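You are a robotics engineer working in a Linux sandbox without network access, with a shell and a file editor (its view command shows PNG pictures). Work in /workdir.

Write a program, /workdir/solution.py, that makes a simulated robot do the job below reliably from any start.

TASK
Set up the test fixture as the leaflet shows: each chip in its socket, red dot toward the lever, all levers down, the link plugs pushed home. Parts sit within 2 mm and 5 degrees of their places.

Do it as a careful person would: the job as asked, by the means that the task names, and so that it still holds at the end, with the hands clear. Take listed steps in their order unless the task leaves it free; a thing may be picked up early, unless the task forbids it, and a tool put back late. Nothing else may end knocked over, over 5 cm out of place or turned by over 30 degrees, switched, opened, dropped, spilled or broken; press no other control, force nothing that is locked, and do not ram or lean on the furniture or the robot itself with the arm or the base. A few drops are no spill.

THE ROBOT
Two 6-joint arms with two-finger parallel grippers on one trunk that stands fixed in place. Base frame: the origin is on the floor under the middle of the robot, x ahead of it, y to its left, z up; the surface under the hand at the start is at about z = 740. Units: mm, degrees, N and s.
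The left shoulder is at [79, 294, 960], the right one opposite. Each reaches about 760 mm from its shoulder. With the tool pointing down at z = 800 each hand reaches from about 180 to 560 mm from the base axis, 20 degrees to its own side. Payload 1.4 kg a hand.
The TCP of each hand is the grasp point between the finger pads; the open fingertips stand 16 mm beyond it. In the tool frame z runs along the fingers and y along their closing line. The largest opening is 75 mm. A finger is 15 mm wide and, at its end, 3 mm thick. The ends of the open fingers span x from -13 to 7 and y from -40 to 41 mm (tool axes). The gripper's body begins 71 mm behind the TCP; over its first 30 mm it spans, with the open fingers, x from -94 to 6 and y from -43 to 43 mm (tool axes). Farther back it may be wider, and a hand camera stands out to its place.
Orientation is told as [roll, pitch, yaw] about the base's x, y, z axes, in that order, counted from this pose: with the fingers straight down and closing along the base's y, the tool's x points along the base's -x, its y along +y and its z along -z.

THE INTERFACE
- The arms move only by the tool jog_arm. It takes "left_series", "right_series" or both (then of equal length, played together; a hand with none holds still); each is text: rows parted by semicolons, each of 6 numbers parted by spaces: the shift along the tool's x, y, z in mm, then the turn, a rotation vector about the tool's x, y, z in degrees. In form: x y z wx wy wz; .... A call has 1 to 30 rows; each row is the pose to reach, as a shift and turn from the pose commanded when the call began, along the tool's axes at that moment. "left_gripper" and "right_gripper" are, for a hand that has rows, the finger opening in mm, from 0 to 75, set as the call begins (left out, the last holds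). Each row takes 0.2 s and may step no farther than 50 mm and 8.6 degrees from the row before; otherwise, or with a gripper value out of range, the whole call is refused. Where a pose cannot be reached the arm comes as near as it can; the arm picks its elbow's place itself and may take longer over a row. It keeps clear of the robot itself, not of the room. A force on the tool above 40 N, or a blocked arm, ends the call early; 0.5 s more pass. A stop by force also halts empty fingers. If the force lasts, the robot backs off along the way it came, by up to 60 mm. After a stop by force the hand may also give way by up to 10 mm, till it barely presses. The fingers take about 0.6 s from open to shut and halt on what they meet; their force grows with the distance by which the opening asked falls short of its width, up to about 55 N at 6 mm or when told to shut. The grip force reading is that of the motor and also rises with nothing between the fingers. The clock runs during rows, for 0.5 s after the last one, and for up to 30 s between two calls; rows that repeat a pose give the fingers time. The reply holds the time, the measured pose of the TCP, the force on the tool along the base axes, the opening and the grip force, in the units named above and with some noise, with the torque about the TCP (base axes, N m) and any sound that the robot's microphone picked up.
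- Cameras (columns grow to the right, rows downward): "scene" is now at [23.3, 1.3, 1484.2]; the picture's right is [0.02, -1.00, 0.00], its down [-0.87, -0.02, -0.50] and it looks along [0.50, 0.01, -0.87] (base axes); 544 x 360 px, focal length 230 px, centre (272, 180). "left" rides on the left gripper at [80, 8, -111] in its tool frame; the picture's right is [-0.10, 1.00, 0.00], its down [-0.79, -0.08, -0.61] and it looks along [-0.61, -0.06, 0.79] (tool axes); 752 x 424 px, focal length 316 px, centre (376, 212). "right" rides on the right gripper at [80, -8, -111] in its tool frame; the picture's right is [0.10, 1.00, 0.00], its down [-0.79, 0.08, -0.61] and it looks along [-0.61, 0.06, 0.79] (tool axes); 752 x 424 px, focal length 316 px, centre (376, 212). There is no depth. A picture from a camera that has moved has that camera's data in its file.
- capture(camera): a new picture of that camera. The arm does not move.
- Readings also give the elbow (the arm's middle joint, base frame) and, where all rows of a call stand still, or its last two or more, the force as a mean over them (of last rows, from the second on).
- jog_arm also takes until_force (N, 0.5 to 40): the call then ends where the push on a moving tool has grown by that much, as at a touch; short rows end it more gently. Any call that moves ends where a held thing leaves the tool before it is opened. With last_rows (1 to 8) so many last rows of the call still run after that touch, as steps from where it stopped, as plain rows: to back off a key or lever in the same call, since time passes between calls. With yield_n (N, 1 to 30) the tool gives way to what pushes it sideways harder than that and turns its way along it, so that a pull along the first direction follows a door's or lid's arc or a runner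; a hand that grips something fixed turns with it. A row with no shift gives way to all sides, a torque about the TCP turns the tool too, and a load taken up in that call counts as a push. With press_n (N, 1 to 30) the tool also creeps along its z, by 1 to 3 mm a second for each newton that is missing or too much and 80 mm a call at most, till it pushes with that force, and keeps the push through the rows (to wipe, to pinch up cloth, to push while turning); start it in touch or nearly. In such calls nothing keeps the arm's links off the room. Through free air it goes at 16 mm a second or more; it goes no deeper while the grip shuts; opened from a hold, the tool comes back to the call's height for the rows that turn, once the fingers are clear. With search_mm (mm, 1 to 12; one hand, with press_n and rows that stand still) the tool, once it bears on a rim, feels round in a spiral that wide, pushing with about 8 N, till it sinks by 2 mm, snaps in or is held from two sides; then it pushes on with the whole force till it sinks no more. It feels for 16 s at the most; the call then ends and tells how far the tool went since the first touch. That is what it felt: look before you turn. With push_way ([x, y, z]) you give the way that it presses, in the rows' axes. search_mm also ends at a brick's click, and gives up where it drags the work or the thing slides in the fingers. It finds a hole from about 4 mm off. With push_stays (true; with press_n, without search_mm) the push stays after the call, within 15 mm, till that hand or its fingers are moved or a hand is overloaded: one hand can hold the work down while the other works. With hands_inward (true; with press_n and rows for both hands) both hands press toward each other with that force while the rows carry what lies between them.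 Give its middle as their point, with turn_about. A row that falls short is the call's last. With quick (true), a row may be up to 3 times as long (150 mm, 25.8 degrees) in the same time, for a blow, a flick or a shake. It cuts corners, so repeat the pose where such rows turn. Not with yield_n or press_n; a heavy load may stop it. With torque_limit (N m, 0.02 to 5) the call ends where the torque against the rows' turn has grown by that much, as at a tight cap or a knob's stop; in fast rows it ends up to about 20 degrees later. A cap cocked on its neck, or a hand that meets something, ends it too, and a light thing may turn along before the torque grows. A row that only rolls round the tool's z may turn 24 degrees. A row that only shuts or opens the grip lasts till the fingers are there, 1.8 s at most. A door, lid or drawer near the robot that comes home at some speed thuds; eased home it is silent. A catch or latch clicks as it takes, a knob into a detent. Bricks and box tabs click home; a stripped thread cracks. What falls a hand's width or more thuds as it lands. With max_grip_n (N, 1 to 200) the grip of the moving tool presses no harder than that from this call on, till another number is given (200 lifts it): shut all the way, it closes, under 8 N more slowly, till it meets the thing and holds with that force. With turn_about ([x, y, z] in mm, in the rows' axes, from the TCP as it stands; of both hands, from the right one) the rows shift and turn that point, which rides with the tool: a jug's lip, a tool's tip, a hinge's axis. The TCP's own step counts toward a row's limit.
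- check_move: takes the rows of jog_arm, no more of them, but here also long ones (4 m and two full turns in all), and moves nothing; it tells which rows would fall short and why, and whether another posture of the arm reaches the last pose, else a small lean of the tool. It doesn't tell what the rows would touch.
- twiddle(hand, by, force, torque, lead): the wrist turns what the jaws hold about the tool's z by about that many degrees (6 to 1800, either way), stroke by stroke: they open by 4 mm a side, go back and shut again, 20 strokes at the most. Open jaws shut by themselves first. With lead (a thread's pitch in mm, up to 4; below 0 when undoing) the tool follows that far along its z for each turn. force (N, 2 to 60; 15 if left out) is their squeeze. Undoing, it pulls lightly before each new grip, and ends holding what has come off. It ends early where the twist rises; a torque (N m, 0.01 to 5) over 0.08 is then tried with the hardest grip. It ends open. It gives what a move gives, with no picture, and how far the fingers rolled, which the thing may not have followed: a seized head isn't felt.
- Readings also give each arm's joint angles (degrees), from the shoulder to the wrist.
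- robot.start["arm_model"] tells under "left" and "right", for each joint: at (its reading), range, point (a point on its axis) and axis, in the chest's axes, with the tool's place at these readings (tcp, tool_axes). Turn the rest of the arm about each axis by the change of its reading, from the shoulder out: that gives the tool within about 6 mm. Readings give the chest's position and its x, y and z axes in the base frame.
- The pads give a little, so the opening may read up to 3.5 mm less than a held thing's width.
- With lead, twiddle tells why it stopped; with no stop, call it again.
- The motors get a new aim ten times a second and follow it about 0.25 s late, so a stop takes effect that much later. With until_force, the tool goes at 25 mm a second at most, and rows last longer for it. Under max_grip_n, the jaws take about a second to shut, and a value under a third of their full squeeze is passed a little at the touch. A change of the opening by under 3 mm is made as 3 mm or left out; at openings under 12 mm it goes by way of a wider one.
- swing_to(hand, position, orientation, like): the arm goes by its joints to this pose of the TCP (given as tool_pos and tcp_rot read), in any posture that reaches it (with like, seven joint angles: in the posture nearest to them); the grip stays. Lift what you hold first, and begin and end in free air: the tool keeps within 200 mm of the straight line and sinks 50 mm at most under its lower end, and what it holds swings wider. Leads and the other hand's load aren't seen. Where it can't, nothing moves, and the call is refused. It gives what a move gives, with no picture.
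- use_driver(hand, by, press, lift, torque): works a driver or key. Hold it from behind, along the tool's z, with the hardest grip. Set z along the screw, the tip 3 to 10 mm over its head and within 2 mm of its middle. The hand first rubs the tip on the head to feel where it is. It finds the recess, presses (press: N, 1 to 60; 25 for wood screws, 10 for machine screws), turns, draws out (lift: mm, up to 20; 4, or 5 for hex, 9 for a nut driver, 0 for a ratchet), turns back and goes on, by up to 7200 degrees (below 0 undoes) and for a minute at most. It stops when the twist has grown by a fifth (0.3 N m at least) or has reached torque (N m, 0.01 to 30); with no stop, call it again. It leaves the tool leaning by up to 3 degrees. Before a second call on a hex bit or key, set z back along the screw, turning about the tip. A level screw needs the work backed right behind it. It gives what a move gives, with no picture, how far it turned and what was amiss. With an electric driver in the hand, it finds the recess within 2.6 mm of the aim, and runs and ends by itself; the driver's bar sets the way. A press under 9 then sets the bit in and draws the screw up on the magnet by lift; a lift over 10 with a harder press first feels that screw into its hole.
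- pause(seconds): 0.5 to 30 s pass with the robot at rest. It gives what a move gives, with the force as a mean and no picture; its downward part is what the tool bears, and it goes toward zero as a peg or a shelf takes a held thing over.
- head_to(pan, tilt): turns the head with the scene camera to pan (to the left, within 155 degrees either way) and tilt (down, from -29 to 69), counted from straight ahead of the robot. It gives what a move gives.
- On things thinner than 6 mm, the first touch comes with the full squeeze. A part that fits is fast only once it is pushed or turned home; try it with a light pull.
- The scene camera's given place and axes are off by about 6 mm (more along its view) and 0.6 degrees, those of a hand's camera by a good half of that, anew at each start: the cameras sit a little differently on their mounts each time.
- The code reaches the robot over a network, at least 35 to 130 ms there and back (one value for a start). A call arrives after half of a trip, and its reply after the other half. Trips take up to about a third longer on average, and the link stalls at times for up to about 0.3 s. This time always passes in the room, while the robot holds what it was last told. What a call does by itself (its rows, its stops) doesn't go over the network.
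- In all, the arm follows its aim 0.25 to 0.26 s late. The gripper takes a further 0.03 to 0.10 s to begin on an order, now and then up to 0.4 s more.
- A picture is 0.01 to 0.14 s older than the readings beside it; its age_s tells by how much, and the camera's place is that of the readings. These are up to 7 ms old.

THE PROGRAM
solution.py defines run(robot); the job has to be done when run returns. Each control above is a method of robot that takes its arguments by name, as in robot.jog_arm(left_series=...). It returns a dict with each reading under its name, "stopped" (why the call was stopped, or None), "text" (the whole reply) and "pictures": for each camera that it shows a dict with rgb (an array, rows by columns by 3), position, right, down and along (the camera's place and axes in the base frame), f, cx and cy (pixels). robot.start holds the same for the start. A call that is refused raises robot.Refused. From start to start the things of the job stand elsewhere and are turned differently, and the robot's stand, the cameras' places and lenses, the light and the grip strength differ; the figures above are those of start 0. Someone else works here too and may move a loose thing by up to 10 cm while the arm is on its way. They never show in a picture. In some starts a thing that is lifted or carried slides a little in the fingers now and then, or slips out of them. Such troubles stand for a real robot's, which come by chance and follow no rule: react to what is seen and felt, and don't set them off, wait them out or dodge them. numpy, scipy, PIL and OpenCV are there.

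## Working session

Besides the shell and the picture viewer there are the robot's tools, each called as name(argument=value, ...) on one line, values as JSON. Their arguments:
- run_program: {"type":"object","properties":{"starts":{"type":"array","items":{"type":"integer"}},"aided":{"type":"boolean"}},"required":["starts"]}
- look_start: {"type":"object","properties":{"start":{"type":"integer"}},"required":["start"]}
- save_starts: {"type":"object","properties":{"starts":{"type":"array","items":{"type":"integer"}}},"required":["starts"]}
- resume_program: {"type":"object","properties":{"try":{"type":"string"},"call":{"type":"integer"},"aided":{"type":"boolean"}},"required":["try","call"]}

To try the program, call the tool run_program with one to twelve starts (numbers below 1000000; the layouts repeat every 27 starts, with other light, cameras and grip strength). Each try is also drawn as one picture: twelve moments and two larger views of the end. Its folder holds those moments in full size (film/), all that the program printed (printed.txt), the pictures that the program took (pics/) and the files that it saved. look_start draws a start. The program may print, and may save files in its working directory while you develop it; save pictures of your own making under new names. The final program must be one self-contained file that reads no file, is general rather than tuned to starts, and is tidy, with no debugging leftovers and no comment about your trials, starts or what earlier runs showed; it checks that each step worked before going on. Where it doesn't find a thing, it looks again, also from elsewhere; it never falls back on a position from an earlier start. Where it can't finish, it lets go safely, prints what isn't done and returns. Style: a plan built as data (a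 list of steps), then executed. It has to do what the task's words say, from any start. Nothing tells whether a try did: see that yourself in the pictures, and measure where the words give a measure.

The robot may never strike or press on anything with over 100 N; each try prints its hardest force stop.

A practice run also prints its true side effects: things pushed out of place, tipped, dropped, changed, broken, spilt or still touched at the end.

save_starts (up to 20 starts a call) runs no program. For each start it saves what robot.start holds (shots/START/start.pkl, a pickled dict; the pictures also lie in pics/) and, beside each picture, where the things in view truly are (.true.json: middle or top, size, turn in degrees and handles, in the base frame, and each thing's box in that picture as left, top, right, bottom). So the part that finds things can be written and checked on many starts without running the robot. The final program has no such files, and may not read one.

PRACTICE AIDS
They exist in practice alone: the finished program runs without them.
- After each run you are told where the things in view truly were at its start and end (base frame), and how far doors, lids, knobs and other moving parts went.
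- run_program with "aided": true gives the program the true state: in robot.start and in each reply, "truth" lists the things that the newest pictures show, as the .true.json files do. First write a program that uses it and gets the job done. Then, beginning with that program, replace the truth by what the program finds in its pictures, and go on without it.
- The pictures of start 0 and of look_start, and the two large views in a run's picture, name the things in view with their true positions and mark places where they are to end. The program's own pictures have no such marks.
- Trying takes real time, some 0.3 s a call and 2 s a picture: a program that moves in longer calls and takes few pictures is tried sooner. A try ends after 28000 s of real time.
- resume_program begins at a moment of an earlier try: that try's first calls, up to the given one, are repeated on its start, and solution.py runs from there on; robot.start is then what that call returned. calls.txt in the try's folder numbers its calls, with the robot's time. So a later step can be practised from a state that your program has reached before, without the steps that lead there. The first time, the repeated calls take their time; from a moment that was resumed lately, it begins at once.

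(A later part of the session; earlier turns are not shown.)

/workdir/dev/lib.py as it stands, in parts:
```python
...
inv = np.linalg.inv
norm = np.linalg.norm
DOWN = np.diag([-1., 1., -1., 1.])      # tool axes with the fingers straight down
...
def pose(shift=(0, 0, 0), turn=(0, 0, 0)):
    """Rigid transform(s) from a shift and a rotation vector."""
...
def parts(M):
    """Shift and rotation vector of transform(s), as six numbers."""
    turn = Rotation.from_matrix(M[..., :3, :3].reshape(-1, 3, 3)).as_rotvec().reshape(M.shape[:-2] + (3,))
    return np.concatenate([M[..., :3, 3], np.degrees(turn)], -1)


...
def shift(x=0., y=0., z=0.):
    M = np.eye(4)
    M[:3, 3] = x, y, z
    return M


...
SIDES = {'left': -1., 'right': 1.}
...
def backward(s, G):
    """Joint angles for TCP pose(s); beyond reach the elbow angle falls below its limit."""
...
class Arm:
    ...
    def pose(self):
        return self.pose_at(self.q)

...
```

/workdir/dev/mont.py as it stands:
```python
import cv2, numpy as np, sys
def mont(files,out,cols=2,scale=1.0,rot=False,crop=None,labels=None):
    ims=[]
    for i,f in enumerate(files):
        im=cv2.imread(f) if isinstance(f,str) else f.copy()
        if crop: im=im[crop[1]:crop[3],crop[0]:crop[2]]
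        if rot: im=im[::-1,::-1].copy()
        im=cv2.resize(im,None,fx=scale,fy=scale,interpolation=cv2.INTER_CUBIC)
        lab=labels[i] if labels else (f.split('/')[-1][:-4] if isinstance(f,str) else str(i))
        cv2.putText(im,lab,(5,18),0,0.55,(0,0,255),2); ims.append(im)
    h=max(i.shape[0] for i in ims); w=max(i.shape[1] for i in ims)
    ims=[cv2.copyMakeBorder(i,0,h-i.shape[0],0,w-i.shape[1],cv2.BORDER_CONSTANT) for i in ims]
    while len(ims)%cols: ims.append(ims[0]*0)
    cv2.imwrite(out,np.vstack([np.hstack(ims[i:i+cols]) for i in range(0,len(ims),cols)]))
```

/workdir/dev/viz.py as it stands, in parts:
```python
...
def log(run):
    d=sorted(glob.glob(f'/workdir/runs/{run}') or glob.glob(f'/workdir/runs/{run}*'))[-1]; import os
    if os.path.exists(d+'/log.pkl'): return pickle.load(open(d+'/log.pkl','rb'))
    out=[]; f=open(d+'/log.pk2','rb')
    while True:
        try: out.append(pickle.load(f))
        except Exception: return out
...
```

run_program(starts=[82,96,99,103,105,106,107,66,102,87])

```text
start 82: the program ran to its end; ended at 1388 s after 945 calls; force stops 0; side effects: none; picture: runs/026_start82/film.png
truly, at the start (base frame, mm): white chip middle [493.0, 313.0, 755.0], turned -92.0 degrees; purple chip middle [415.0, 363.0, 755.0], turned 88.0 degrees; grey chip middle [491.0, 265.0, 755.0], turned -92.0 degrees; purple chip middle [411.0, 268.0, 755.0], turned -92.0 degrees; white chip middle [413.0, 315.0, 755.0], turned 88.0 degrees; grey chip middle [495.0, 361.0, 755.0], turned -92.0 degrees; red link plug middle [629.0, 48.0, 746.0], turned -40.0 degrees; yellow link plug middle [528.0, -332.0, 746.0], turned -174.0 degrees; blue link plug middle [558.0, -190.0, 746.0], turned 27.0 degrees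; white link plug middle [384.0, -103.0, 746.0], turned 159.0 degrees; plug holder middle [490.0, -250.0, 751.0], turned -90.0 degrees; chip rest middle [453.0, 314.0, 748.0], turned -92.0 degrees; socket six lever middle [454.0, -81.0, 801.0], turned to 0.0 degrees (shut 90.0, open 0.0); socket five lever middle [454.0, -31.0, 801.0], turned to 0.0 degrees (shut 90.0, open 0.0)
truly, at the end (base frame, mm): white chip middle [484.0, 155.0, 785.0], turned -90.0 degrees; purple chip middle [485.0, 105.0, 785.0], turned -90.0 degrees; grey chip middle [485.0, 55.0, 785.0], turned -90.0 degrees; purple chip middle [484.0, 5.0, 785.0], turned -90.0 degrees; white chip middle [484.0, -45.0, 785.0], turned -90.0 degrees; grey chip middle [485.0, -95.0, 785.0], turned -90.0 degrees; red link plug middle [565.0, 155.0, 779.0], turned 90.0 degrees; yellow link plug middle [565.0, 55.0, 779.0], turned 90.0 degrees; blue link plug middle [565.0, 5.0, 779.0], turned 90.0 degrees; white link plug middle [565.0, -95.0, 779.0], turned 90.0 degrees; chip rest middle [453.0, 314.0, 748.0], turned -92.0 degrees; plug holder middle [490.0, -250.0, 751.0], turned -90.0 degrees; socket six lever middle [434.0, -81.0, 781.0], turned to 89.7 degrees (shut 90.0, open 0.0)
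truly, parts that move: socket six lever turns from 90 (shut) to 0 (open) degrees: 0 at the start, 0 to 89.7 on the way, 89.7 at the end; socket five lever turns from 90 (shut) to 0 (open) degrees: 0 at the start, 0 to 90 on the way, 89.9 at the end; socket one lever turns from 90 (shut) to 0 (open) degrees: 0 at the start, 0 to 90 on the way, 90 at the end; socket two lever turns from 90 (shut) to 0 (open) degrees: 0 at the start, 0 to 90 on the way, 90 at the end; socket three lever turns from 90 (shut) to 0 (open) degrees: 0 at the start, 0 to 90 on the way, 90 at the end; socket four lever turns from 90 (shut) to 0 (open) degrees: 0 at the start, 0 to 90 on the way, 90 at the end
The fixture is set up.

start 96: the program ran to its end; ended at 1475 s after 958 calls; force stops 0; side effects: none; picture: runs/026_start96/film.png
truly, at the start (base frame, mm): white chip middle [601.0, 167.0, 755.0], turned -106.0 degrees; purple chip middle [537.0, 235.0, 755.0], turned 74.0 degrees; grey chip middle [588.0, 121.0, 755.0], turned -106.0 degrees; purple chip middle [511.0, 143.0, 755.0], turned -106.0 degrees; white chip middle [524.0, 189.0, 755.0], turned 74.0 degrees; grey chip middle [614.0, 213.0, 755.0], turned -106.0 degrees; red link plug middle [397.0, -337.0, 746.0], turned -63.0 degrees; yellow link plug middle [678.0, -333.0, 746.0], turned -113.0 degrees; blue link plug middle [734.0, -424.0, 746.0], turned -10.0 degrees; white link plug middle [616.0, -299.0, 746.0], turned 163.0 degrees; plug holder middle [490.0, -400.0, 751.0], turned -90.0 degrees; socket six lever middle [454.0, -231.0, 801.0], turned to 0.0 degrees (shut 90.0, open 0.0); socket five lever middle [454.0, -181.0, 801.0], turned to 0.0 degrees (shut 90.0, open 0.0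); chip rest middle [563.0, 178.0, 748.0], turned -106.0 degrees
truly, at the end (base frame, mm): white chip middle [484.0, -195.0, 785.0], turned -90.0 degrees; purple chip middle [484.0, -145.0, 785.0], turned -90.0 degrees; grey chip middle [484.0, -95.0, 785.0], turned -90.0 degrees; purple chip middle [484.0, -45.0, 785.0], turned -90.0 degrees; white chip middle [484.0, 5.0, 785.0], turned -90.0 degrees; grey chip middle [484.0, -245.0, 785.0], turned -90.0 degrees; red link plug middle [565.0, 5.0, 779.0], turned 90.0 degrees; yellow link plug middle [565.0, -95.0, 779.0], turned 90.0 degrees; blue link plug middle [565.0, -145.0, 779.0], turned 90.0 degrees; white link plug middle [565.0, -245.0, 779.0], turned 90.0 degrees; socket six lever middle [434.0, -231.0, 781.0], turned to 90.0 degrees (shut 90.0, open 0.0); plug holder middle [490.0, -400.0, 751.0], turned -90.0 degrees; socket five lever middle [434.0, -181.0, 781.0], turned to 90.0 degrees (shut 90.0, open 0.0); socket four lever middle [434.0, -131.0, 781.0], turned to 90.0 degrees (shut 90.0, open 0.0); socket three lever middle [434.0, -81.0, 781.0], turned to 90.0 degrees (shut 90.0, open 0.0); chip rest middle [562.0, 178.0, 748.0], turned -106.0 degrees
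truly, parts that move: socket six lever turns from 90 (shut) to 0 (open) degrees: 0 at the start, 0 to 90 on the way, 90 at the end; socket five lever turns from 90 (shut) to 0 (open) degrees: 0 at the start, 0 to 90 on the way, 90 at the end; socket four lever turns from 90 (shut) to 0 (open) degrees: 0 at the start, 0 to 90 on the way, 90 at the end; socket three lever turns from 90 (shut) to 0 (open) degrees: 0 at the start, 0 to 90 on the way, 90 at the end; socket two lever turns from 90 (shut) to 0 (open) degrees: 0 at the start, 0 to 90 on the way, 90 at the end; socket one lever turns from 90 (shut) to 0 (open) degrees: 0 at the start, 0 to 90 on the way, 90 at the end
The fixture is set up.

start 99: the program ran to its end; ended at 1527 s after 963 calls; force stops 0; side effects: none; picture: runs/026_start99/film.png
truly, at the start (base frame, mm): white chip middle [630.0, 333.0, 755.0], turned -81.0 degrees; purple chip middle [543.0, 368.0, 755.0], turned 99.0 degrees; grey chip middle [637.0, 285.0, 755.0], turned -81.0 degrees; purple chip middle [558.0, 273.0, 755.0], turned -81.0 degrees; white chip middle [551.0, 321.0, 755.0], turned 99.0 degrees; grey chip middle [622.0, 380.0, 755.0], turned -81.0 degrees; red link plug middle [653.0, -294.0, 746.0], turned 13.0 degrees; yellow link plug middle [631.0, -7.0, 746.0], turned -36.0 degrees; blue link plug middle [331.0, -78.0, 746.0], turned -143.0 degrees; white link plug middle [438.0, -156.0, 746.0], turned -105.0 degrees; socket six lever middle [454.0, -81.0, 801.0], turned to 0.0 degrees (shut 90.0, open 0.0); socket five lever middle [454.0, -31.0, 801.0], turned to 0.0 degrees (shut 90.0, open 0.0); socket four lever middle [454.0, 19.0, 801.0], turned to 0.0 degrees (shut 90.0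, open 0.0); socket three lever middle [454.0, 69.0, 801.0], turned to 0.0 degrees (shut 90.0, open 0.0); socket two lever middle [454.0, 119.0, 801.0], turned to 0.0 degrees (shut 90.0, open 0.0); plug holder middle [490.0, -250.0, 751.0], turned -90.0 degrees
truly, at the end (base frame, mm): white chip middle [484.0, 155.0, 785.0], turned -90.0 degrees; purple chip middle [484.0, 105.0, 785.0], turned -90.0 degrees; grey chip middle [484.0, -94.0, 785.0], turned -90.0 degrees; purple chip middle [484.0, 6.0, 785.0], turned -90.0 degrees; white chip middle [484.0, -45.0, 785.0], turned -90.0 degrees; grey chip middle [484.0, 56.0, 785.0], turned -90.0 degrees; red link plug middle [565.0, 155.0, 779.0], turned 90.0 degrees; yellow link plug middle [565.0, 55.0, 779.0], turned -90.0 degrees; blue link plug middle [565.0, 5.0, 779.0], turned 90.0 degrees; white link plug middle [565.0, -95.0, 779.0], turned 90.0 degrees; plug holder middle [490.0, -250.0, 751.0], turned -90.0 degrees; chip rest middle [590.0, 327.0, 748.0], turned -81.0 degrees
truly, parts that move: socket six lever turns from 90 (shut) to 0 (open) degrees: 0 at the start, 0 to 90 on the way, 90 at the end; socket five lever turns from 90 (shut) to 0 (open) degrees: 0 at the start, 0 to 90 on the way, 90 at the end; socket four lever turns from 90 (shut) to 0 (open) degrees: 0 at the start, 0 to 90 on the way, 90 at the end; socket three lever turns from 90 (shut) to 0 (open) degrees: 0 at the start, 0 to 90 on the way, 90 at the end; socket two lever turns from 90 (shut) to 0 (open) degrees: 0 at the start, 0 to 90 on the way, 90 at the end; socket one lever turns from 90 (shut) to 0 (open) degrees: 0 at the start, 0 to 90 on the way, 90 at the end
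The fixture is set up.

start 103: the program ran to its end; ended at 1372 s after 837 calls; force stops 0; side effects: none; picture: runs/026_start103/film.png
truly, at the start (base frame, mm): white chip middle [448.0, 255.0, 755.0], turned -96.0 degrees; purple chip middle [373.0, 311.0, 755.0], turned 84.0 degrees; grey chip middle [443.0, 208.0, 755.0], turned -96.0 degrees; purple chip middle [363.0, 215.0, 755.0], turned -96.0 degrees; white chip middle [368.0, 263.0, 755.0], turned 84.0 degrees; grey chip middle [452.0, 303.0, 755.0], turned -96.0 degrees; red link plug middle [622.0, -301.0, 746.0], turned 104.0 degrees; yellow link plug middle [644.0, -187.0, 746.0], turned 26.0 degrees; blue link plug middle [671.0, 0.0, 746.0], turned -98.0 degrees; white link plug middle [700.0, -422.0, 746.0], turned -168.0 degrees; chip rest middle [408.0, 259.0, 748.0], turned -96.0 degrees; socket one lever middle [454.0, 69.0, 801.0], turned to 0.0 degrees (shut 90.0, open 0.0); socket two lever middle [454.0, 19.0, 801.0], turned to 0.0 degrees (shut 90.0, open 0.0); socket three lever middle [454.0, -31.0, 801.0], turned to 0.0 degrees (shut 90.0, open 0.0); plug holder middle [490.0, -350.0, 751.0], turned -90.0 degrees; socket four lever middle [454.0, -81.0, 801.0], turned to 0.0 degrees (shut 90.0, open 0.0)
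truly, at the end (base frame, mm): white chip middle [484.0, 55.0, 785.0], turned -89.0 degrees; purple chip middle [485.0, -95.0, 785.0], turned -90.0 degrees; grey chip middle [484.0, -45.0, 785.0], turned -90.0 degrees; purple chip middle [484.0, 6.0, 785.0], turned -90.0 degrees; white chip middle [485.0, -145.0, 785.0], turned -90.0 degrees; grey chip middle [485.0, -195.0, 785.0], turned -90.0 degrees; red link plug middle [565.0, 55.0, 779.0], turned 90.0 degrees; yellow link plug middle [565.0, -45.0, 779.0], turned 90.0 degrees; blue link plug middle [565.0, -95.0, 779.0], turned 90.0 degrees; white link plug middle [565.0, -195.0, 779.0], turned 90.0 degrees; plug holder middle [490.0, -350.0, 751.0], turned -90.0 degrees; chip rest middle [408.0, 260.0, 748.0], turned -95.0 degrees; socket six lever middle [434.0, -181.0, 781.0], turned to 90.0 degrees (shut 90.0, open 0.0); socket five lever middle [434.0, -131.0, 781.0], turned to 90.0 degrees (shut 90.0, open 0.0)
truly, parts that move: socket one lever turns from 90 (shut) to 0 (open) degrees: 0 at the start, 0 to 90 on the way, 90 at the end; socket two lever turns from 90 (shut) to 0 (open) degrees: 0 at the start, 0 to 90 on the way, 90 at the end; socket three lever turns from 90 (shut) to 0 (open) degrees: 0 at the start, 0 to 90 on the way, 90 at the end; socket four lever turns from 90 (shut) to 0 (open) degrees: 0 at the start, 0 to 90 on the way, 90 at the end; socket six lever turns from 90 (shut) to 0 (open) degrees: 0 at the start, 0 to 90 on the way, 90 at the end; socket five lever turns from 90 (shut) to 0 (open) degrees: 0 at the start, 0 to 90 on the way, 90 at the end
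The fixture is set up.

start 105: the program ran to its end; ended at 1453 s after 1012 calls; force stops 0; side effects: none; picture: runs/026_start105/film.png
truly, at the start (base frame, mm): white chip middle [499.0, 463.0, 755.0], turned -86.0 degrees; purple chip middle [415.0, 505.0, 755.0], turned 94.0 degrees; grey chip middle [502.0, 415.0, 755.0], turned -86.0 degrees; purple chip middle [423.0, 409.0, 755.0], turned -86.0 degrees; white chip middle [419.0, 457.0, 755.0], turned 94.0 degrees; grey chip middle [495.0, 511.0, 755.0], turned -86.0 degrees; red link plug middle [475.0, -243.0, 746.0], turned 38.0 degrees; yellow link plug middle [366.0, -83.0, 746.0], turned 81.0 degrees; blue link plug middle [622.0, -102.0, 746.0], turned -110.0 degrees; white link plug middle [648.0, 53.0, 746.0], turned -14.0 degrees; chip rest middle [459.0, 460.0, 748.0], turned -86.0 degrees; plug holder middle [490.0, -150.0, 751.0], turned -90.0 degrees; socket two lever middle [454.0, 219.0, 801.0], turned to 0.0 degrees (shut 90.0, open 0.0)
truly, at the end (base frame, mm): white chip middle [484.0, 255.0, 785.0], turned -90.0 degrees; purple chip middle [485.0, 105.0, 785.0], turned -90.0 degrees; grey chip middle [484.0, 155.0, 785.0], turned -90.0 degrees; purple chip middle [485.0, 205.0, 785.0], turned -90.0 degrees; white chip middle [484.0, 55.0, 785.0], turned -90.0 degrees; grey chip middle [484.0, 5.0, 785.0], turned -90.0 degrees; red link plug middle [565.0, 255.0, 779.0], turned 90.0 degrees; yellow link plug middle [565.0, 155.0, 779.0], turned 90.0 degrees; blue link plug middle [565.0, 105.0, 779.0], turned 90.0 degrees; white link plug middle [565.0, 5.0, 779.0], turned 90.0 degrees; chip rest middle [459.0, 459.0, 748.0], turned -85.0 degrees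; plug holder middle [490.0, -150.0, 751.0], turned -90.0 degrees
truly, parts that move: socket two lever turns from 90 (shut) to 0 (open) degrees: 0 at the start, 0 to 90 on the way, 90 at the end; socket three lever turns from 90 (shut) to 0 (open) degrees: 0 at the start, 0 to 57.2 on the way, 57.2 at the end; socket four lever turns from 90 (shut) to 0 (open) degrees: 0 at the start, 0 to 90 on the way, 90 at the end; socket five lever turns from 90 (shut) to 0 (open) degrees: 0 at the start, 0 to 90 on the way, 90 at the end; socket six lever turns from 90 (shut) to 0 (open) degrees: 0 at the start, 0 to 90 on the way, 90 at the end; socket one lever turns from 90 (shut) to 0 (open) degrees: 0 at the start, 0 to 88.1 on the way, 88.1 at the end
Not done: lever 3 down (lever 3 does not stay down)

start 106: the program ran to its end; ended at 539 s after 332 calls; force stops 0; side effects: none; picture: runs/026_start106/film.png
truly, at the start (base frame, mm): grey chip middle [237.0, 534.0, 755.0], turned -16.0 degrees; purple chip middle [214.0, 458.0, 755.0], turned -16.0 degrees; red link plug middle [324.0, 173.0, 746.0], turned 73.0 degrees; yellow link plug middle [663.0, 154.0, 747.0], turned -139.0 degrees; blue link plug middle [470.0, 431.0, 746.0], turned 122.0 degrees; white link plug middle [465.0, 85.0, 746.0], turned -106.0 degrees; socket two lever middle [308.0, 334.0, 801.0], turned to 0.0 degrees (shut 90.0, open 0.0); socket one lever middle [273.0, 369.0, 801.0], turned to 0.0 degrees (shut 90.0, open 0.0); socket three lever middle [343.0, 299.0, 801.0], turned to 0.0 degrees (shut 90.0, open 0.0); socket four lever middle [379.0, 263.0, 801.0], turned to 0.0 degrees (shut 90.0, open 0.0); socket five lever middle [414.0, 228.0,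 801.0], turned to 0.0 degrees (shut 90.0, open 0.0); socket six lever middle [449.0, 193.0, 801.0], turned to 0.0 degrees (shut 90.0, open 0.0); chip rest middle [179.0, 510.0, 748.0], turned -16.0 degrees; leaflet middle [689.0, 461.0, 873.0], turned -57.0 degrees; plug holder middle [651.0, 100.0, 751.0], turned -56.0 degrees
truly, at the end (base frame, mm): white chip middle [304.0, 381.0, 785.0], turned -45.0 degrees; purple chip middle [410.0, 275.0, 785.0], turned -45.0 degrees; grey chip middle [374.0, 311.0, 785.0], turned -45.0 degrees; purple chip middle [339.0, 346.0, 785.0], turned -45.0 degrees; white chip middle [444.0, 240.0, 785.0], turned -45.0 degrees; grey chip middle [480.0, 205.0, 785.0], turned -45.0 degrees; red link plug middle [324.0, 173.0, 746.0], turned 73.0 degrees; yellow link plug middle [663.0, 154.0, 747.0], turned -139.0 degrees; blue link plug middle [470.0, 431.0, 746.0], turned 122.0 degrees; white link plug middle [465.0, 85.0, 746.0], turned -106.0 degrees; socket one lever middle [273.0, 369.0, 801.0], turned to 0.3 degrees (shut 90.0, open 0.0); socket two lever middle [308.0, 334.0, 801.0], turned to 0.0 degrees (shut 90.0, open 0.0); socket three lever middle [343.0, 299.0, 801.0], turned to 0.0 degrees (shut 90.0, open 0.0); socket four lever middle [379.0, 263.0, 801.0], turned to 0.0 degrees (shut 90.0, open 0.0); chip rest middle [179.0, 510.0, 748.0], turned -16.0 degrees; socket five lever middle [414.0, 228.0, 801.0], turned to 0.0 degrees (shut 90.0, open 0.0)
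truly, parts that move: socket two lever turns from 90 (shut) to 0 (open) degrees: 0 at the start, 0 to 0 on the way, 0 at the end; socket one lever turns from 90 (shut) to 0 (open) degrees: 0 at the start, 0 to 0.3 on the way, 0.3 at the end; socket three lever turns from 90 (shut) to 0 (open) degrees: 0 at the start, 0 to 0 on the way, 0 at the end; socket four lever turns from 90 (shut) to 0 (open) degrees: 0 at the start, 0 to 0 on the way, 0 at the end; socket five lever turns from 90 (shut) to 0 (open) degrees: 0 at the start, 0 to 0 on the way, 0 at the end; socket six lever turns from 90 (shut) to 0 (open) degrees: 0 at the start, 0 to 0 on the way, 0 at the end
Not done: lever 1 down (lever 1 does not stay down)
Not done: lever 2 down (lever 2 does not stay down)
Not done: lever 3 down (lever 3 does not stay down)
Not done: lever 4 down (lever 4 does not stay down)
Not done: lever 5 down (lever 5 does not stay down)
Not done: lever 6 down (lever 6 does not stay down)
Not done: blue plug home in jack D (the left arm cannot reach that far)
Not done: yellow plug home in jack C (the left arm cannot reach that far)
Not done: white plug home in jack F (the left arm cannot reach that far)
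Not done: red plug home in jack A (the left arm cannot reach that far)

start 107: the program ran to its end; ended at 1433 s after 953 calls; force stops 0; side effects: none; picture: runs/026_start107/film.png
truly, at the start (base frame, mm): white chip middle [641.0, 285.0, 755.0], turned -83.0 degrees; purple chip middle [555.0, 323.0, 755.0], turned 97.0 degrees; grey chip middle [647.0, 238.0, 755.0], turned -83.0 degrees; purple chip middle [568.0, 228.0, 755.0], turned -83.0 degrees; white chip middle [561.0, 275.0, 755.0], turned 97.0 degrees; grey chip middle [635.0, 333.0, 755.0], turned -83.0 degrees; red link plug middle [403.0, -379.0, 746.0], turned 172.0 degrees; yellow link plug middle [658.0, -29.0, 746.0], turned -38.0 degrees; blue link plug middle [634.0, -196.0, 746.0], turned 44.0 degrees; white link plug middle [322.0, -45.0, 746.0], turned -80.0 degrees; socket six lever middle [454.0, -131.0, 801.0], turned to 0.0 degrees (shut 90.0, open 0.0); socket five lever middle [454.0, -81.0, 801.0], turned to 0.0 degrees (shut 90.0, open 0.0); socket four lever middle [454.0, -31.0, 801.0], turned to 0.0 degrees (shut 90.0, open 0.0); socket three lever middle [454.0, 19.0, 801.0], turned to 0.0 degrees (shut 90.0, open 0.0); socket two lever middle [454.0, 69.0, 801.0], turned to 0.0 degrees (shut 90.0, open 0.0); socket one lever middle [454.0, 119.0, 801.0], turned to 0.0 degrees (shut 90.0, open 0.0)
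truly, at the end (base frame, mm): white chip middle [484.0, -95.0, 785.0], turned -90.0 degrees; purple chip middle [485.0, -45.0, 785.0], turned -90.0 degrees; grey chip middle [485.0, -145.0, 785.0], turned -90.0 degrees; purple chip middle [484.0, 55.0, 785.0], turned -90.0 degrees; white chip middle [483.0, 106.0, 785.0], turned -90.0 degrees; grey chip middle [484.0, 5.0, 785.0], turned -90.0 degrees; red link plug middle [565.0, 105.0, 779.0], turned 90.0 degrees; yellow link plug middle [565.0, 5.0, 779.0], turned 90.0 degrees; blue link plug middle [565.0, -45.0, 779.0], turned 90.0 degrees; white link plug middle [565.0, -145.0, 779.0], turned 90.0 degrees; plug holder middle [490.0, -300.0, 751.0], turned -90.0 degrees; socket six lever middle [434.0, -131.0, 781.0], turned to 90.0 degrees (shut 90.0, open 0.0); socket one lever middle [434.0, 119.0, 781.0], turned to 90.0 degrees (shut 90.0, open 0.0); chip rest middle [601.0, 281.0, 748.0], turned -83.0 degrees; socket five lever middle [434.0, -81.0, 781.0], turned to 90.0 degrees (shut 90.0, open 0.0); socket two lever middle [434.0, 69.0, 781.0], turned to 90.0 degrees (shut 90.0, open 0.0)
truly, parts that move: socket six lever turns from 90 (shut) to 0 (open) degrees: 0 at the start, 0 to 90 on the way, 90 at the end; socket five lever turns from 90 (shut) to 0 (open) degrees: 0 at the start, 0 to 90 on the way, 90 at the end; socket four lever turns from 90 (shut) to 0 (open) degrees: 0 at the start, 0 to 90 on the way, 90 at the end; socket three lever turns from 90 (shut) to 0 (open) degrees: 0 at the start, 0 to 90 on the way, 90 at the end; socket two lever turns from 90 (shut) to 0 (open) degrees: 0 at the start, 0 to 90 on the way, 90 at the end; socket one lever turns from 90 (shut) to 0 (open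) degrees: 0 at the start, 0 to 90 on the way, 90 at the end
The fixture is set up.

start 66: the program ran to its end; ended at 1304 s after 880 calls; force stops 0; side effects: none; picture: runs/026_start66/film.png
truly, at the start (base frame, mm): white chip middle [581.0, 294.0, 755.0], turned -104.0 degrees; purple chip middle [515.0, 360.0, 755.0], turned 76.0 degrees; grey chip middle [570.0, 247.0, 755.0], turned -104.0 degrees; purple chip middle [492.0, 267.0, 755.0], turned -104.0 degrees; white chip middle [504.0, 313.0, 755.0], turned 76.0 degrees; grey chip middle [593.0, 341.0, 755.0], turned -104.0 degrees; yellow link plug middle [343.0, -328.0, 746.0], turned 123.0 degrees; blue link plug middle [320.0, -91.0, 746.0], turned -137.0 degrees; white link plug middle [661.0, -176.0, 746.0], turned -68.0 degrees; socket four lever middle [454.0, -31.0, 801.0], turned to 0.0 degrees (shut 90.0, open 0.0); socket five lever middle [454.0, -81.0, 801.0], turned to 0.0 degrees (shut 90.0, open 0.0); socket three lever middle [454.0, 19.0, 801.0], turned to 0.0 degrees (shut 90.0, open 0.0); socket six lever middle [454.0, -131.0, 801.0], turned to 0.0 degrees (shut 90.0, open 0.0); socket two lever middle [454.0, 69.0, 801.0], turned to 0.0 degrees (shut 90.0, open 0.0); socket one lever middle [454.0, 119.0, 801.0], turned to 0.0 degrees (shut 90.0, open 0.0); plug holder middle [490.0, -300.0, 751.0], turned -90.0 degrees
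truly, at the end (base frame, mm): white chip middle [485.0, 105.0, 785.0], turned -90.0 degrees; purple chip middle [485.0, -44.0, 785.0], turned -90.0 degrees; grey chip middle [485.0, 5.0, 785.0], turned -90.0 degrees; purple chip middle [484.0, 55.0, 785.0], turned -90.0 degrees; white chip middle [484.0, -95.0, 785.0], turned -90.0 degrees; grey chip middle [485.0, -145.0, 785.0], turned -90.0 degrees; red link plug middle [565.0, 105.0, 779.0], turned 90.0 degrees; yellow link plug middle [565.0, 5.0, 779.0], turned 90.0 degrees; blue link plug middle [565.0, -45.0, 779.0], turned 90.0 degrees; white link plug middle [565.0, -145.0, 779.0], turned 90.0 degrees; plug holder middle [490.0, -300.0, 751.0], turned -90.0 degrees; chip rest middle [542.0, 303.0, 748.0], turned -104.0 degrees; socket six lever middle [434.0, -131.0, 781.0], turned to 90.0 degrees (shut 90.0, open 0.0); socket five lever middle [434.0, -81.0, 782.0], turned to 87.8 degrees (shut 90.0, open 0.0)
truly, parts that move: socket four lever turns from 90 (shut) to 0 (open) degrees: 0 at the start, 0 to 90 on the way, 90 at the end; socket five lever turns from 90 (shut) to 0 (open) degrees: 0 at the start, 0 to 87.8 on the way, 87.8 at the end; socket three lever turns from 90 (shut) to 0 (open) degrees: 0 at the start, 0 to 90 on the way, 90 at the end; socket six lever turns from 90 (shut) to 0 (open) degrees: 0 at the start, 0 to 90 on the way, 90 at the end; socket two lever turns from 90 (shut) to 0 (open) degrees: 0 at the start, 0 to 90 on the way, 90 at the end; socket one lever turns from 90 (shut) to 0 (open) degrees: 0 at the start, 0 to 90 on the way, 90 at the end
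The fixture is set up.

start 102: the program ran to its end; ended at 1411 s after 862 calls; force stops 1, the hardest at 40 N; side effects: none; picture: runs/026_start102/film.png
truly, at the start (base frame, mm): white chip middle [600.0, 279.0, 755.0], turned -78.0 degrees; purple chip middle [512.0, 309.0, 755.0], turned 102.0 degrees; grey chip middle [610.0, 232.0, 755.0], turned -78.0 degrees; purple chip middle [532.0, 215.0, 755.0], turned -78.0 degrees; white chip middle [522.0, 262.0, 755.0], turned 102.0 degrees; grey chip middle [590.0, 326.0, 755.0], turned -78.0 degrees; red link plug middle [675.0, -251.0, 746.0], turned 6.0 degrees; blue link plug middle [378.0, 57.0, 746.0], turned -151.0 degrees; white link plug middle [349.0, -274.0, 746.0], turned 13.0 degrees; socket five lever middle [454.0, -81.0, 801.0], turned to 0.0 degrees (shut 90.0, open 0.0); socket six lever middle [454.0, -131.0, 801.0], turned to 0.0 degrees (shut 90.0, open 0.0); socket four lever middle [454.0, -31.0, 801.0], turned to 0.0 degrees (shut 90.0, open 0.0); socket three lever middle [454.0, 19.0, 801.0], turned to 0.0 degrees (shut 90.0, open 0.0); socket two lever middle [454.0, 69.0, 801.0], turned to 0.0 degrees (shut 90.0, open 0.0); socket one lever middle [454.0, 119.0, 801.0], turned to 0.0 degrees (shut 90.0, open 0.0); plug holder middle [490.0, -300.0, 751.0], turned -90.0 degrees
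truly, at the end (base frame, mm): white chip middle [484.0, 105.0, 785.0], turned -90.0 degrees; purple chip middle [485.0, -45.0, 785.0], turned -90.0 degrees; grey chip middle [484.0, 5.0, 785.0], turned -90.0 degrees; purple chip middle [484.0, 55.0, 785.0], turned -90.0 degrees; white chip middle [484.0, -95.0, 785.0], turned -90.0 degrees; grey chip middle [484.0, -145.0, 785.0], turned -90.0 degrees; red link plug middle [565.0, 105.0, 779.0], turned 90.0 degrees; yellow link plug middle [565.0, 5.0, 779.0], turned 90.0 degrees; blue link plug middle [565.0, -45.0, 779.0], turned 90.0 degrees; white link plug middle [565.0, -145.0, 779.0], turned 90.0 degrees; plug holder middle [490.0, -300.0, 751.0], turned -90.0 degrees; socket six lever middle [434.0, -131.0, 781.0], turned to 90.0 degrees (shut 90.0, open 0.0); chip rest middle [560.0, 272.0, 748.0], turned -78.0 degrees
truly, parts that move: socket five lever turns from 90 (shut) to 0 (open) degrees: 0 at the start, 0 to 90 on the way, 90 at the end; socket six lever turns from 90 (shut) to 0 (open) degrees: 0 at the start, 0 to 90 on the way, 90 at the end; socket four lever turns from 90 (shut) to 0 (open) degrees: 0 at the start, 0 to 90 on the way, 90 at the end; socket three lever turns from 90 (shut) to 0 (open) degrees: 0 at the start, 0 to 90 on the way, 90 at the end; socket two lever turns from 90 (shut) to 0 (open) degrees: 0 at the start, 0 to 90 on the way, 90 at the end; socket one lever turns from 90 (shut) to 0 (open) degrees: 0 at the start, 0 to 90 on the way, 90 at the end
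The fixture is set up.

start 87: the program ran to its end; ended at 1397 s after 938 calls; force stops 0; side effects: none; picture: runs/026_start87/film.png
truly, at the start (base frame, mm): white chip middle [564.0, 300.0, 755.0], turned -123.0 degrees; purple chip middle [523.0, 384.0, 755.0], turned 57.0 degrees; grey chip middle [538.0, 260.0, 755.0], turned -123.0 degrees; purple chip middle [471.0, 304.0, 755.0], turned -123.0 degrees; white chip middle [497.0, 344.0, 755.0], turned 57.0 degrees; grey chip middle [590.0, 340.0, 755.0], turned -123.0 degrees; red link plug middle [599.0, -365.0, 746.0], turned 26.0 degrees; yellow link plug middle [329.0, -3.0, 746.0], turned -132.0 degrees; blue link plug middle [691.0, -138.0, 746.0], turned 174.0 degrees; white link plug middle [439.0, -350.0, 746.0], turned -179.0 degrees; plug holder middle [490.0, -250.0, 751.0], turned -90.0 degrees; chip rest middle [531.0, 322.0, 748.0], turned -123.0 degrees; socket one lever middle [454.0, 169.0, 801.0], turned to 0.0 degrees (shut 90.0, open 0.0); socket six lever middle [454.0, -81.0, 801.0], turned to 0.0 degrees (shut 90.0, open 0.0)
truly, at the end (base frame, mm): white chip middle [485.0, 155.0, 785.0], turned -90.0 degrees; purple chip middle [484.0, 5.0, 785.0], turned -90.0 degrees; grey chip middle [483.0, 56.0, 785.0], turned -90.0 degrees; purple chip middle [484.0, 105.0, 785.0], turned -90.0 degrees; white chip middle [484.0, -45.0, 785.0], turned -90.0 degrees; grey chip middle [484.0, -95.0, 785.0], turned -90.0 degrees; red link plug middle [565.0, 155.0, 779.0], turned 90.0 degrees; yellow link plug middle [565.0, 55.0, 779.0], turned 90.0 degrees; blue link plug middle [565.0, 5.0, 779.0], turned 90.0 degrees; white link plug middle [565.0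, -95.0, 779.0], turned 90.0 degrees; plug holder middle [490.0, -250.0, 751.0], turned -90.0 degrees; chip rest middle [529.0, 321.0, 748.0], turned -124.0 degrees
truly, parts that move: socket one lever turns from 90 (shut) to 0 (open) degrees: 0 at the start, 0 to 62.7 on the way, 62.7 at the end; socket six lever turns from 90 (shut) to 0 (open) degrees: 0 at the start, 0 to 90 on the way, 90 at the end; socket two lever turns from 90 (shut) to 0 (open) degrees: 0 at the start, 0 to 90 on the way, 90 at the end; socket three lever turns from 90 (shut) to 0 (open) degrees: 0 at the start, 0 to 89.2 on the way, 89.1 at the end; socket four lever turns from 90 (shut) to 0 (open) degrees: 0 at the start, 0 to 90 on the way, 90 at the end; socket five lever turns from 90 (shut) to 0 (open) degrees: 0 at the start, 0 to 90 on the way, 90 at the end
Not done: lever 1 down (lever 1 does not stay down)
```

```bash
cd /workdir; tail -100 /tmp/mon.txt | awk 'NR%10==0'
grep -c TROUBLE runs/026*/out.txt; grep -h TROUBLE runs/026*/out.txt | cut -d' ' -f3- | sort | uniq -c; awk '/STEP lever 3/,/STEP lever 4/' runs/026_start105/out.txt | grep -v 'sight' | sed 's/  */ /g; s/\[ /[/g' | cut -c1-120 | head -70
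```

```text
03:53:03 1494 0.97 1
04:03:03 1398 0.59 1
runs/026_start102/out.txt:1
runs/026_start103/out.txt:1
runs/026_start105/out.txt:10
runs/026_start106/out.txt:84
runs/026_start107/out.txt:3
runs/026_start66/out.txt:2
runs/026_start82/out.txt:6
runs/026_start87/out.txt:6
runs/026_start96/out.txt:1
runs/026_start99/out.txt:3
      1 the blue plug is not where it was
      2 the grey chip is not where it was
     83 the left arm cannot reach that far
      1 the left arm has not followed
      1 the left arm was stopped: it cannot get there
      1 the left arm was stopped: stopped in row 14 (left hand): the held thing left the tool; the commanded pose is now the measured one
      1 the left arm was stopped: stopped in row 3 (left hand): the arm was blocked (hand on something outside); the commanded pose is now the measured one
      1 the left arm was stopped: stopped in row 3 (left hand): the force on the tool passed its limit at 40 N (the readings are from after the stop); the commanded pose is now the measured one
     20 the left arm was stopped: stopped in row 4 (left hand): the arm was blocked (hand on something outside); the commanded pose is now the measured one
      1 the purple chip is not where it was
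      1 the red plug is not where it was
      1 the right arm was stopped: stopped in row 1 (right hand): the arm was blocked (hand on something outside); the commanded pose is now the measured one
      1 the right arm was stopped: stopped in row 1 (right hand): the held thing left the tool; the commanded pose is now the measured one
      1 the right arm was stopped: stopped in row 4 (right hand): the arm was blocked (hand on something outside); the commanded pose is now the measured one
      1 the yellow plug is not where it was
[408] STEP lever 3 down
[410] lever 2 0.0 0.8 0.17
[415] settled 3 [-0.42 0.2 -0.15 0.16 0.14 0.17]
[416] knob left -15 5.8
[418] turn 5.0 0.23 [-0.09 -0.01 22. ] [5. -0.7 0. ] True None
[420] turn 7.0 0.21 [-0.08 -0.03 21.98] [3.9 0.6 -0.2] True None
[422] turn 9.0 0.21 [-0.08 -0.03 21.97] [7.7 0.7 -0.3] True None
[424] turn 11.0 0.29 [-0.11 -0.03 21.99] [8.8 -0.1 -1. ] True None
[426] turn 13.0 0.37 [-0.14 -0.04 22. ] [9.8 0.9 -0.4] True None
[428] turn 15.0 0.42 [-0.16 -0.03 21.99] [12.3 0.7 0.1] True None
[430] turn 17.0 0.49 [-0.19 -0.03 21.99] [13.3 0.3 -0.4] True None
[432] turn 19.0 0.57 [-0.22 -0.04 21.98] [17.6 0.1 0.6] True None
[434] turn 21.0 0.74 [-0.28 -0.02 21.99] [19.5 -0.4 -0.8] True None
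[435] TROUBLE the left arm was stopped: stopped in row 4 (left hand): the arm was blocked (hand on something outside); t
[441] lever 2 2.0 0.84 0.2
[446] settled 3 [0.37 0.23 1.19 -0.03 0.05 -0.12]
[447] knob left -15 5.8
[449] turn 5.0 2.26 [-0.8 -0.02 20.26] [1.5 -0.2 0.5] True None
[451] turn 7.0 2.26 [-0.8 -0.02 20.24] [4.6 1.4 -0.5] True None
[453] turn 9.0 2.28 [-0.8 -0.02 20.24] [8.3 -0.1 0.8] True None
[455] turn 11.0 2.31 [-0.82 -0.02 20.23] [10.5 -1.2 -0.1] True None
[457] turn 13.0 2.39 [-0.84 -0.01 20.23] [12.6 -0.9 -0.3] True None
[459] turn 15.0 2.46 [-0.87 -0.01 20.23] [13.3 0.2 -0.4] True None
[461] turn 17.0 2.57 [-0.91 -0.02 20.23] [16.3 0.8 0.1] True None
[463] turn 19.0 2.68 [-0.95 -0. 20.24] [18. 0.9 -0.3] True None
[465] turn 21.0 2.83 [-1. 0. 20.24] [18.9 0.7 0.3] True None
[466] TROUBLE the left arm was stopped: stopped in row 4 (left hand): the arm was blocked (hand on something outside); t
[472] lever 2 5.0 0.79 0.2
[474] settled 0 [0.05 0.17 0.13 0.12 -0.21 -0.12]
[475] knob left -15 5.8
[477] turn 5.0 5.4 [-2.08 -0.03 22.01] [2.5 -0.7 0.2] True None
[479] turn 7.0 5.39 [-2.07 -0.04 21.99] [6.9 -0.8 0.7] True None
[481] turn 9.0 5.44 [-2.1 -0.06 21.99] [10.4 -0.3 0.3] True None
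[483] turn 11.0 5.55 [-2.14 -0.03 21.99] [11.1 -0.4 0.3] True None
[485] turn 13.0 5.76 [-2.21 -0.03 21.98] [9.6 2. -0.2] True None
[487] turn 15.0 5.8 [-2.23 -0.03 21.97] [14.2 0.8 -0.8] True None
[489] turn 17.0 5.91 [-2.27 -0.02 21.97] [17. 0.2 0.2] True None
[491] turn 19.0 6.02 [-2.32 -0.03 21.97] [17.7 -0.2 -1.5] True None
[493] turn 21.0 6.32 [-2.43 -0.04 21.96] [19.9 1.7 -1.1] True None
[494] TROUBLE the left arm was stopped: stopped in row 4 (left hand): the arm was blocked (hand on something outside); t
[500] lever 2 8.0 0.81 0.24
[505] settled 3 [0.34 -0.43 0.44 0.06 -0.18 -0.11]
[506] knob left -15 5.8
[508] turn 5.0 9.52 [-3.59 -0.02 21.38] [4.4 -1. 0.2] True None
[510] turn 7.0 9.51 [-3.58 -0.02 21.37] [5.5 0.9 -0.7] True None
[512] turn 9.0 9.61 [-3.62 -0.03 21.37] [6.8 1.2 -0.6] True None
[514] turn 11.0 9.68 [-3.64 -0.02 21.35] [11.7 -0.2 0.4] True None
[516] turn 13.0 9.74 [-3.66 -0.03 21.35] [13.4 0.4 0.1] True None
[518] turn 15.0 9.85 [-3.71 -0.02 21.35] [15.3 -0.4 -0.2] True None
[520] turn 17.0 9.98 [-3.76 -0.03 21.35] [16.9 -0.7 0.6] True None
[522] turn 19.0 10.07 [-3.79 -0.03 21.34] [17.8 1.4 -0.4] True None
[524] turn 21.0 10.23 [-3.85 -0.01 21.33] [19.8 0.5 -0.5] True None
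[525] TROUBLE the left arm was stopped: stopped in row 4 (left hand): the arm was blocked (hand on something outside); t
[531] lever 2 19.0 0.89 0.18
[533] settled 0 [0.25 -0.51 -0.3 -0.08 -0.37 -0.2 ]
[534] knob left -15 5.8
[536] turn 5.0 19.94 [-7.56 -0.03 20.83] [5.4 -1.5 1.4] True None
[538] turn 7.0 19.98 [-7.56 -0.02 20.8 ] [6.5 0.2 3. ] True None
[540] turn 9.0 20.0 [-7.57 -0.03 20.79] [10.5 0.2 1.5] True None
[542] turn 11.0 20.22 [-7.65 -0.04 20.77] [9.7 0.7 0.1] True None
[544] turn 13.0 20.31 [-7.69 -0.04 20.77] [11.5 0.6 1.7] True None
[546] turn 15.0 20.38 [-7.71 -0.03 20.76] [13.2 1.3 2. ] True None
[548] turn 17.0 20.48 [-7.75 -0.04 20.74] [15.1 0.5 2.3] True None
[550] turn 19.0 20.59 [-7.79 -0.04 20.74] [18.2 0.7 2.2] True None
[552] turn 21.0 20.72 [-7.83 -0.04 20.7 ] [21.3 0.3 3.6] True None
[553] TROUBLE the left arm was stopped: stopped in row 4 (left hand): the arm was blocked (hand on something outside); t
[559] lever 2 36.0 0.81 0.14
[564] settled 3 [0.29 -0.3 0.43 -0.18 0.06 -0.2 ]
[565] knob left -15 5.8
[567] turn 5.0 38.05 [-13.61 -0.03 17.39] [3.5 -0.2 3.2] True None
```

```bash
cd /workdir && cat > /tmp/bl.py <<'EOF'
import sys,re; sys.path.insert(0,'/workdir/dev')
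from viz import *
import glob
def tool(d,side):
    X=shift(*d[side+'_tool_pos']); X[:3,:3]=Rotation.from_euler('xyz',d[side+'_tcp_rot'],degrees=True).as_matrix(); return X@DOWN
rows=[]
for run in sorted(glob.glob('runs/026*')):
    run=run[5:]; cmd={}; last=None
    for l in log(run):
        if l[1]!='call': continue
        n,_,name,kw,d=l
        if name=='swing_to':
            s=kw['hand']; X=shift(*kw['position']); X[:3,:3]=Rotation.from_euler('xyz',kw['orientation'],degrees=True).as_matrix(); cmd[s]=X@DOWN
        if name=='jog_arm':
            s='left' if 'left_series' in kw else 'right'
            R=np.array([[float(x) for x in r.split()] for r in kw[s+'_series'].split(';')])
            if s in cmd:
                cmd[s]=cmd[s]@pose(R[-1,:3],R[-1,3:])
                meas=tool(d if not d['stopped'] else last,s)
                e=parts(inv(meas)@cmd[s]); q=np.delete((d if not d['stopped'] else last)[s+'_joint angles'],2)
                dq=backward(SIDES[s],cmd[s])-q
                if norm(e[:3])>25 or d['stopped']: rows.append((run[-3:],n,s[0],norm(e[:3]),norm(e[3:]),dq,np.array(last[s+'_ft_force'] if d['stopped'] else d[s+'_ft_force']),len(R),d['stopped']))
                if d['stopped']: cmd[s]=tool(d,s)
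        if 'left_tool_pos' in d: last=d
pickle.dump(rows,open('/tmp/bl.pkl','wb'))
np.set_printoptions(precision=1,suppress=True)
for r in rows:
    if r[-1]: print(*r[:3],'%.0f %.1f'%r[3:5],r[5],r[6],r[7],r[8][:60])
ok=[r for r in rows if not r[-1]]
print('not stopped: largest')
for key in (lambda r:r[3],lambda r:r[4],lambda r:abs(r[5][0]),lambda r:abs(r[5][1]),lambda r:abs(r[5][2]),lambda r:abs(r[5][3])):
    for r in sorted(ok,key=key)[-3:]: print(*r[:3],'%.0f %.1f'%r[3:5],r[5],r[6],r[7])
    print()
EOF
python3 /tmp/bl.py 2>&1 | sed 's/  */ /g'
```

```text
102 688 l 100 16.0 [ 0. 7. 3.2 5.7 -0.7 -0.5] [-1.4 0.7 12.9] 4 stopped in row 3 (left hand): the force on the tool passed i
105 269 l 165 37.4 [ 0.5 0.7 5.4 31.1 -2.1 -0.4] [18.6 -0.3 -1.8] 4 stopped in row 4 (left hand): the arm was blocked (hand on s
105 295 l 177 40.5 [ 0.6 3.8 6.7 29.9 -1.8 -0.4] [16.3 -0.6 3.7] 4 stopped in row 4 (left hand): the arm was blocked (hand on s
105 323 l 179 40.7 [ 0.6 4. 7.1 29.6 -1.8 -0.4] [19.1 -0.9 5.4] 4 stopped in row 4 (left hand): the arm was blocked (hand on s
105 435 l 158 35.8 [ 2.2 0.5 4.8 29.6 -7.5 -0.2] [19.5 -0.4 -0.8] 4 stopped in row 4 (left hand): the arm was blocked (hand on s
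105 466 l 161 36.6 [ 2.3 0.6 5. 30.1 -7.3 -0.4] [18.9 0.7 0.3] 4 stopped in row 4 (left hand): the arm was blocked (hand on s
105 494 l 166 37.9 [ 2.4 1.3 5.4 30.4 -7.6 -0.4] [19.9 1.7 -1.1] 4 stopped in row 4 (left hand): the arm was blocked (hand on s
105 525 l 171 39.1 [ 2.4 1.8 5.8 30.8 -7.6 -0.3] [19.8 0.5 -0.5] 4 stopped in row 4 (left hand): the arm was blocked (hand on s
105 553 l 181 41.7 [ 2.4 3.1 6.7 31.1 -7.7 -0.3] [21.3 0.3 3.6] 4 stopped in row 4 (left hand): the arm was blocked (hand on s
105 584 l 186 42.8 [ 2.1 5.1 7.5 29.4 -7.6 -0.4] [18.5 -1.2 9.4] 4 stopped in row 4 (left hand): the arm was blocked (hand on s
105 889 l 274 97.6 [ 4.5 -20. -10.9 -29.7 31.3 -60.3] [ 0.3 1.5 -2.4] 30 stopped in row 14 (left hand): the held thing left the tool;
106 294 l 78 4.0 [-0.1 -9.2 -8.4 21.4 -1.1 -0.9] [-0.6 0.7 0.1] 10 stopped in row 1 (left hand): the arm was blocked (arm near 
107 609 r 177 39.8 [ 3.1 2.4 8.2 28.2 -9.1 -0.5] [21.3 -0.1 0.2] 4 stopped in row 1 (right hand): the arm was blocked (hand on 
107 640 r 176 40.9 [ 2.9 3.2 6.4 30.3 -9.4 -0.3] [20.3 0.6 2.9] 4 stopped in row 4 (right hand): the arm was blocked (hand on 
t66 340 l 166 37.6 [ 3.4 0.4 5. 30.6 -10.8 -0.3] [21.5 -0.3 -1.8] 4 stopped in row 4 (left hand): the arm was blocked (hand on s
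t82 350 l 165 38.6 [ 3.3 0.6 5.3 31.4 -9.9 -0.6] [20.6 0.5 -2. ] 4 stopped in row 4 (left hand): the arm was blocked (hand on s
t82 381 l 171 41.0 [ 3. 3.3 6.4 30.2 -9.5 -0.3] [20.2 0.7 3.8] 4 stopped in row 4 (left hand): the arm was blocked (hand on s
t82 414 l 173 42.1 [ 2.9 4.4 6.7 29.9 -9.4 -0.3] [18.4 0.9 7.3] 4 stopped in row 4 (left hand): the arm was blocked (hand on s
t82 445 l 173 42.1 [ 2.9 4.8 7.1 29.1 -9.1 -0.3] [20.8 -0.7 8.2] 4 stopped in row 4 (left hand): the arm was blocked (hand on s
t87 307 l 155 35.6 [ 2.2 0.5 4.8 29.6 -6.9 -0.5] [17.6 0.5 -4.2] 4 stopped in row 4 (left hand): the arm was blocked (hand on s
t87 337 l 161 37.3 [ 2.3 1. 5.3 30.3 -6.9 -0.5] [19.5 1.6 0. ] 4 stopped in row 4 (left hand): the arm was blocked (hand on s
t87 366 l 164 38.7 [ 2. 3.1 6. 29. -6.7 -0.3] [19.9 -0.6 2.7] 4 stopped in row 4 (left hand): the arm was blocked (hand on s
t87 395 l 165 38.9 [ 2. 3.3 6.3 28.7 -6.5 -0.3] [17.7 0.7 3.2] 4 stopped in row 4 (left hand): the arm was blocked (hand on s
t87 426 l 180 43.2 [ 2.1 3.9 6.8 31.7 -7.5 -0.5] [19.1 0.1 4.9] 4 stopped in row 3 (left hand): the arm was blocked (hand on s
t87 457 l 180 42.7 [ 1.9 5.7 7.8 28.7 -6.7 -0.6] [18.2 -0.9 10. ] 4 stopped in row 4 (left hand): the arm was blocked (hand on s
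t99 378 l 184 41.0 [ 2.3 2.9 10.5 27.1 -6.8 -0.4] [21. -1.3 -0.6] 4 stopped in row 4 (left hand): the arm was blocked (hand on s
t99 740 r 28 4.6 [-0.1 1.1 0.7 2.8 -0.1 -0.9] [ 1.6 0.8 -0.1] 6 stopped in row 1 (right hand): the held thing left the tool;
not stopped: largest
t66 428 l 209 39.6 [ -4.4 27.6 -39.4 54.5 -2.3 12.2] [ 0.3 0.1 -1.3] 10
t66 419 l 214 41.1 [ 4.2 5.1 18.7 16.2 -9.8 0.6] [-7.2 1.5 19.5] 4
t66 421 l 225 43.4 [ 4.6 5. 20.5 16.7 -10.3 0.3] [-5.1 1.1 20.4] 4

107 669 r 174 40.8 [ 2.6 4.8 6.6 28.5 -8.6 -0.6] [19.5 -0.5 7.4] 4
t66 419 l 214 41.1 [ 4.2 5.1 18.7 16.2 -9.8 0.6] [-7.2 1.5 19.5] 4
t66 421 l 225 43.4 [ 4.6 5. 20.5 16.7 -10.3 0.3] [-5.1 1.1 20.4] 4

t87 615 l 167 37.2 [ 5.6 2.7 5.5 25. -16.2 -0.5] [24.6 -1.4 3.9] 4
103 351 r 158 33.5 [ 5.6 2.8 4.4 21.4 -16.1 -0.2] [21.5 1.9 4.4] 4
103 349 r 133 27.7 [ 5.8 -0.1 2.1 19.7 -15.2 -0.5] [21. 1.7 0.6] 4

t66 425 l 164 40.0 [ -0.2 17.1 -20.5 44.7 -5.3 7. ] [2.1 0.3 0.5] 12
t66 426 l 164 40.0 [ -0.2 17.1 -20.6 44.7 -5.3 7. ] [ 1.7 -0.9 -0.9] 4
t66 428 l 209 39.6 [ -4.4 27.6 -39.4 54.5 -2.3 12.2] [ 0.3 0.1 -1.3] 10

t66 426 l 164 40.0 [ -0.2 17.1 -20.6 44.7 -5.3 7. ] [ 1.7 -0.9 -0.9] 4
t66 427 l 173 40.2 [ -3.3 15. -26.2 54.6 -1.2 12.2] [ 0.9 -0.4 0.6] 11
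t66 428 l 209 39.6 [ -4.4 27.6 -39.4 54.5 -2.3 12.2] [ 0.3 0.1 -1.3] 10

t66 426 l 164 40.0 [ -0.2 17.1 -20.6 44.7 -5.3 7. ] [ 1.7 -0.9 -0.9] 4
t66 428 l 209 39.6 [ -4.4 27.6 -39.4 54.5 -2.3 12.2] [ 0.3 0.1 -1.3] 10
t66 427 l 173 40.2 [ -3.3 15. -26.2 54.6 -1.2 12.2] [ 0.9 -0.4 0.6] 11
```

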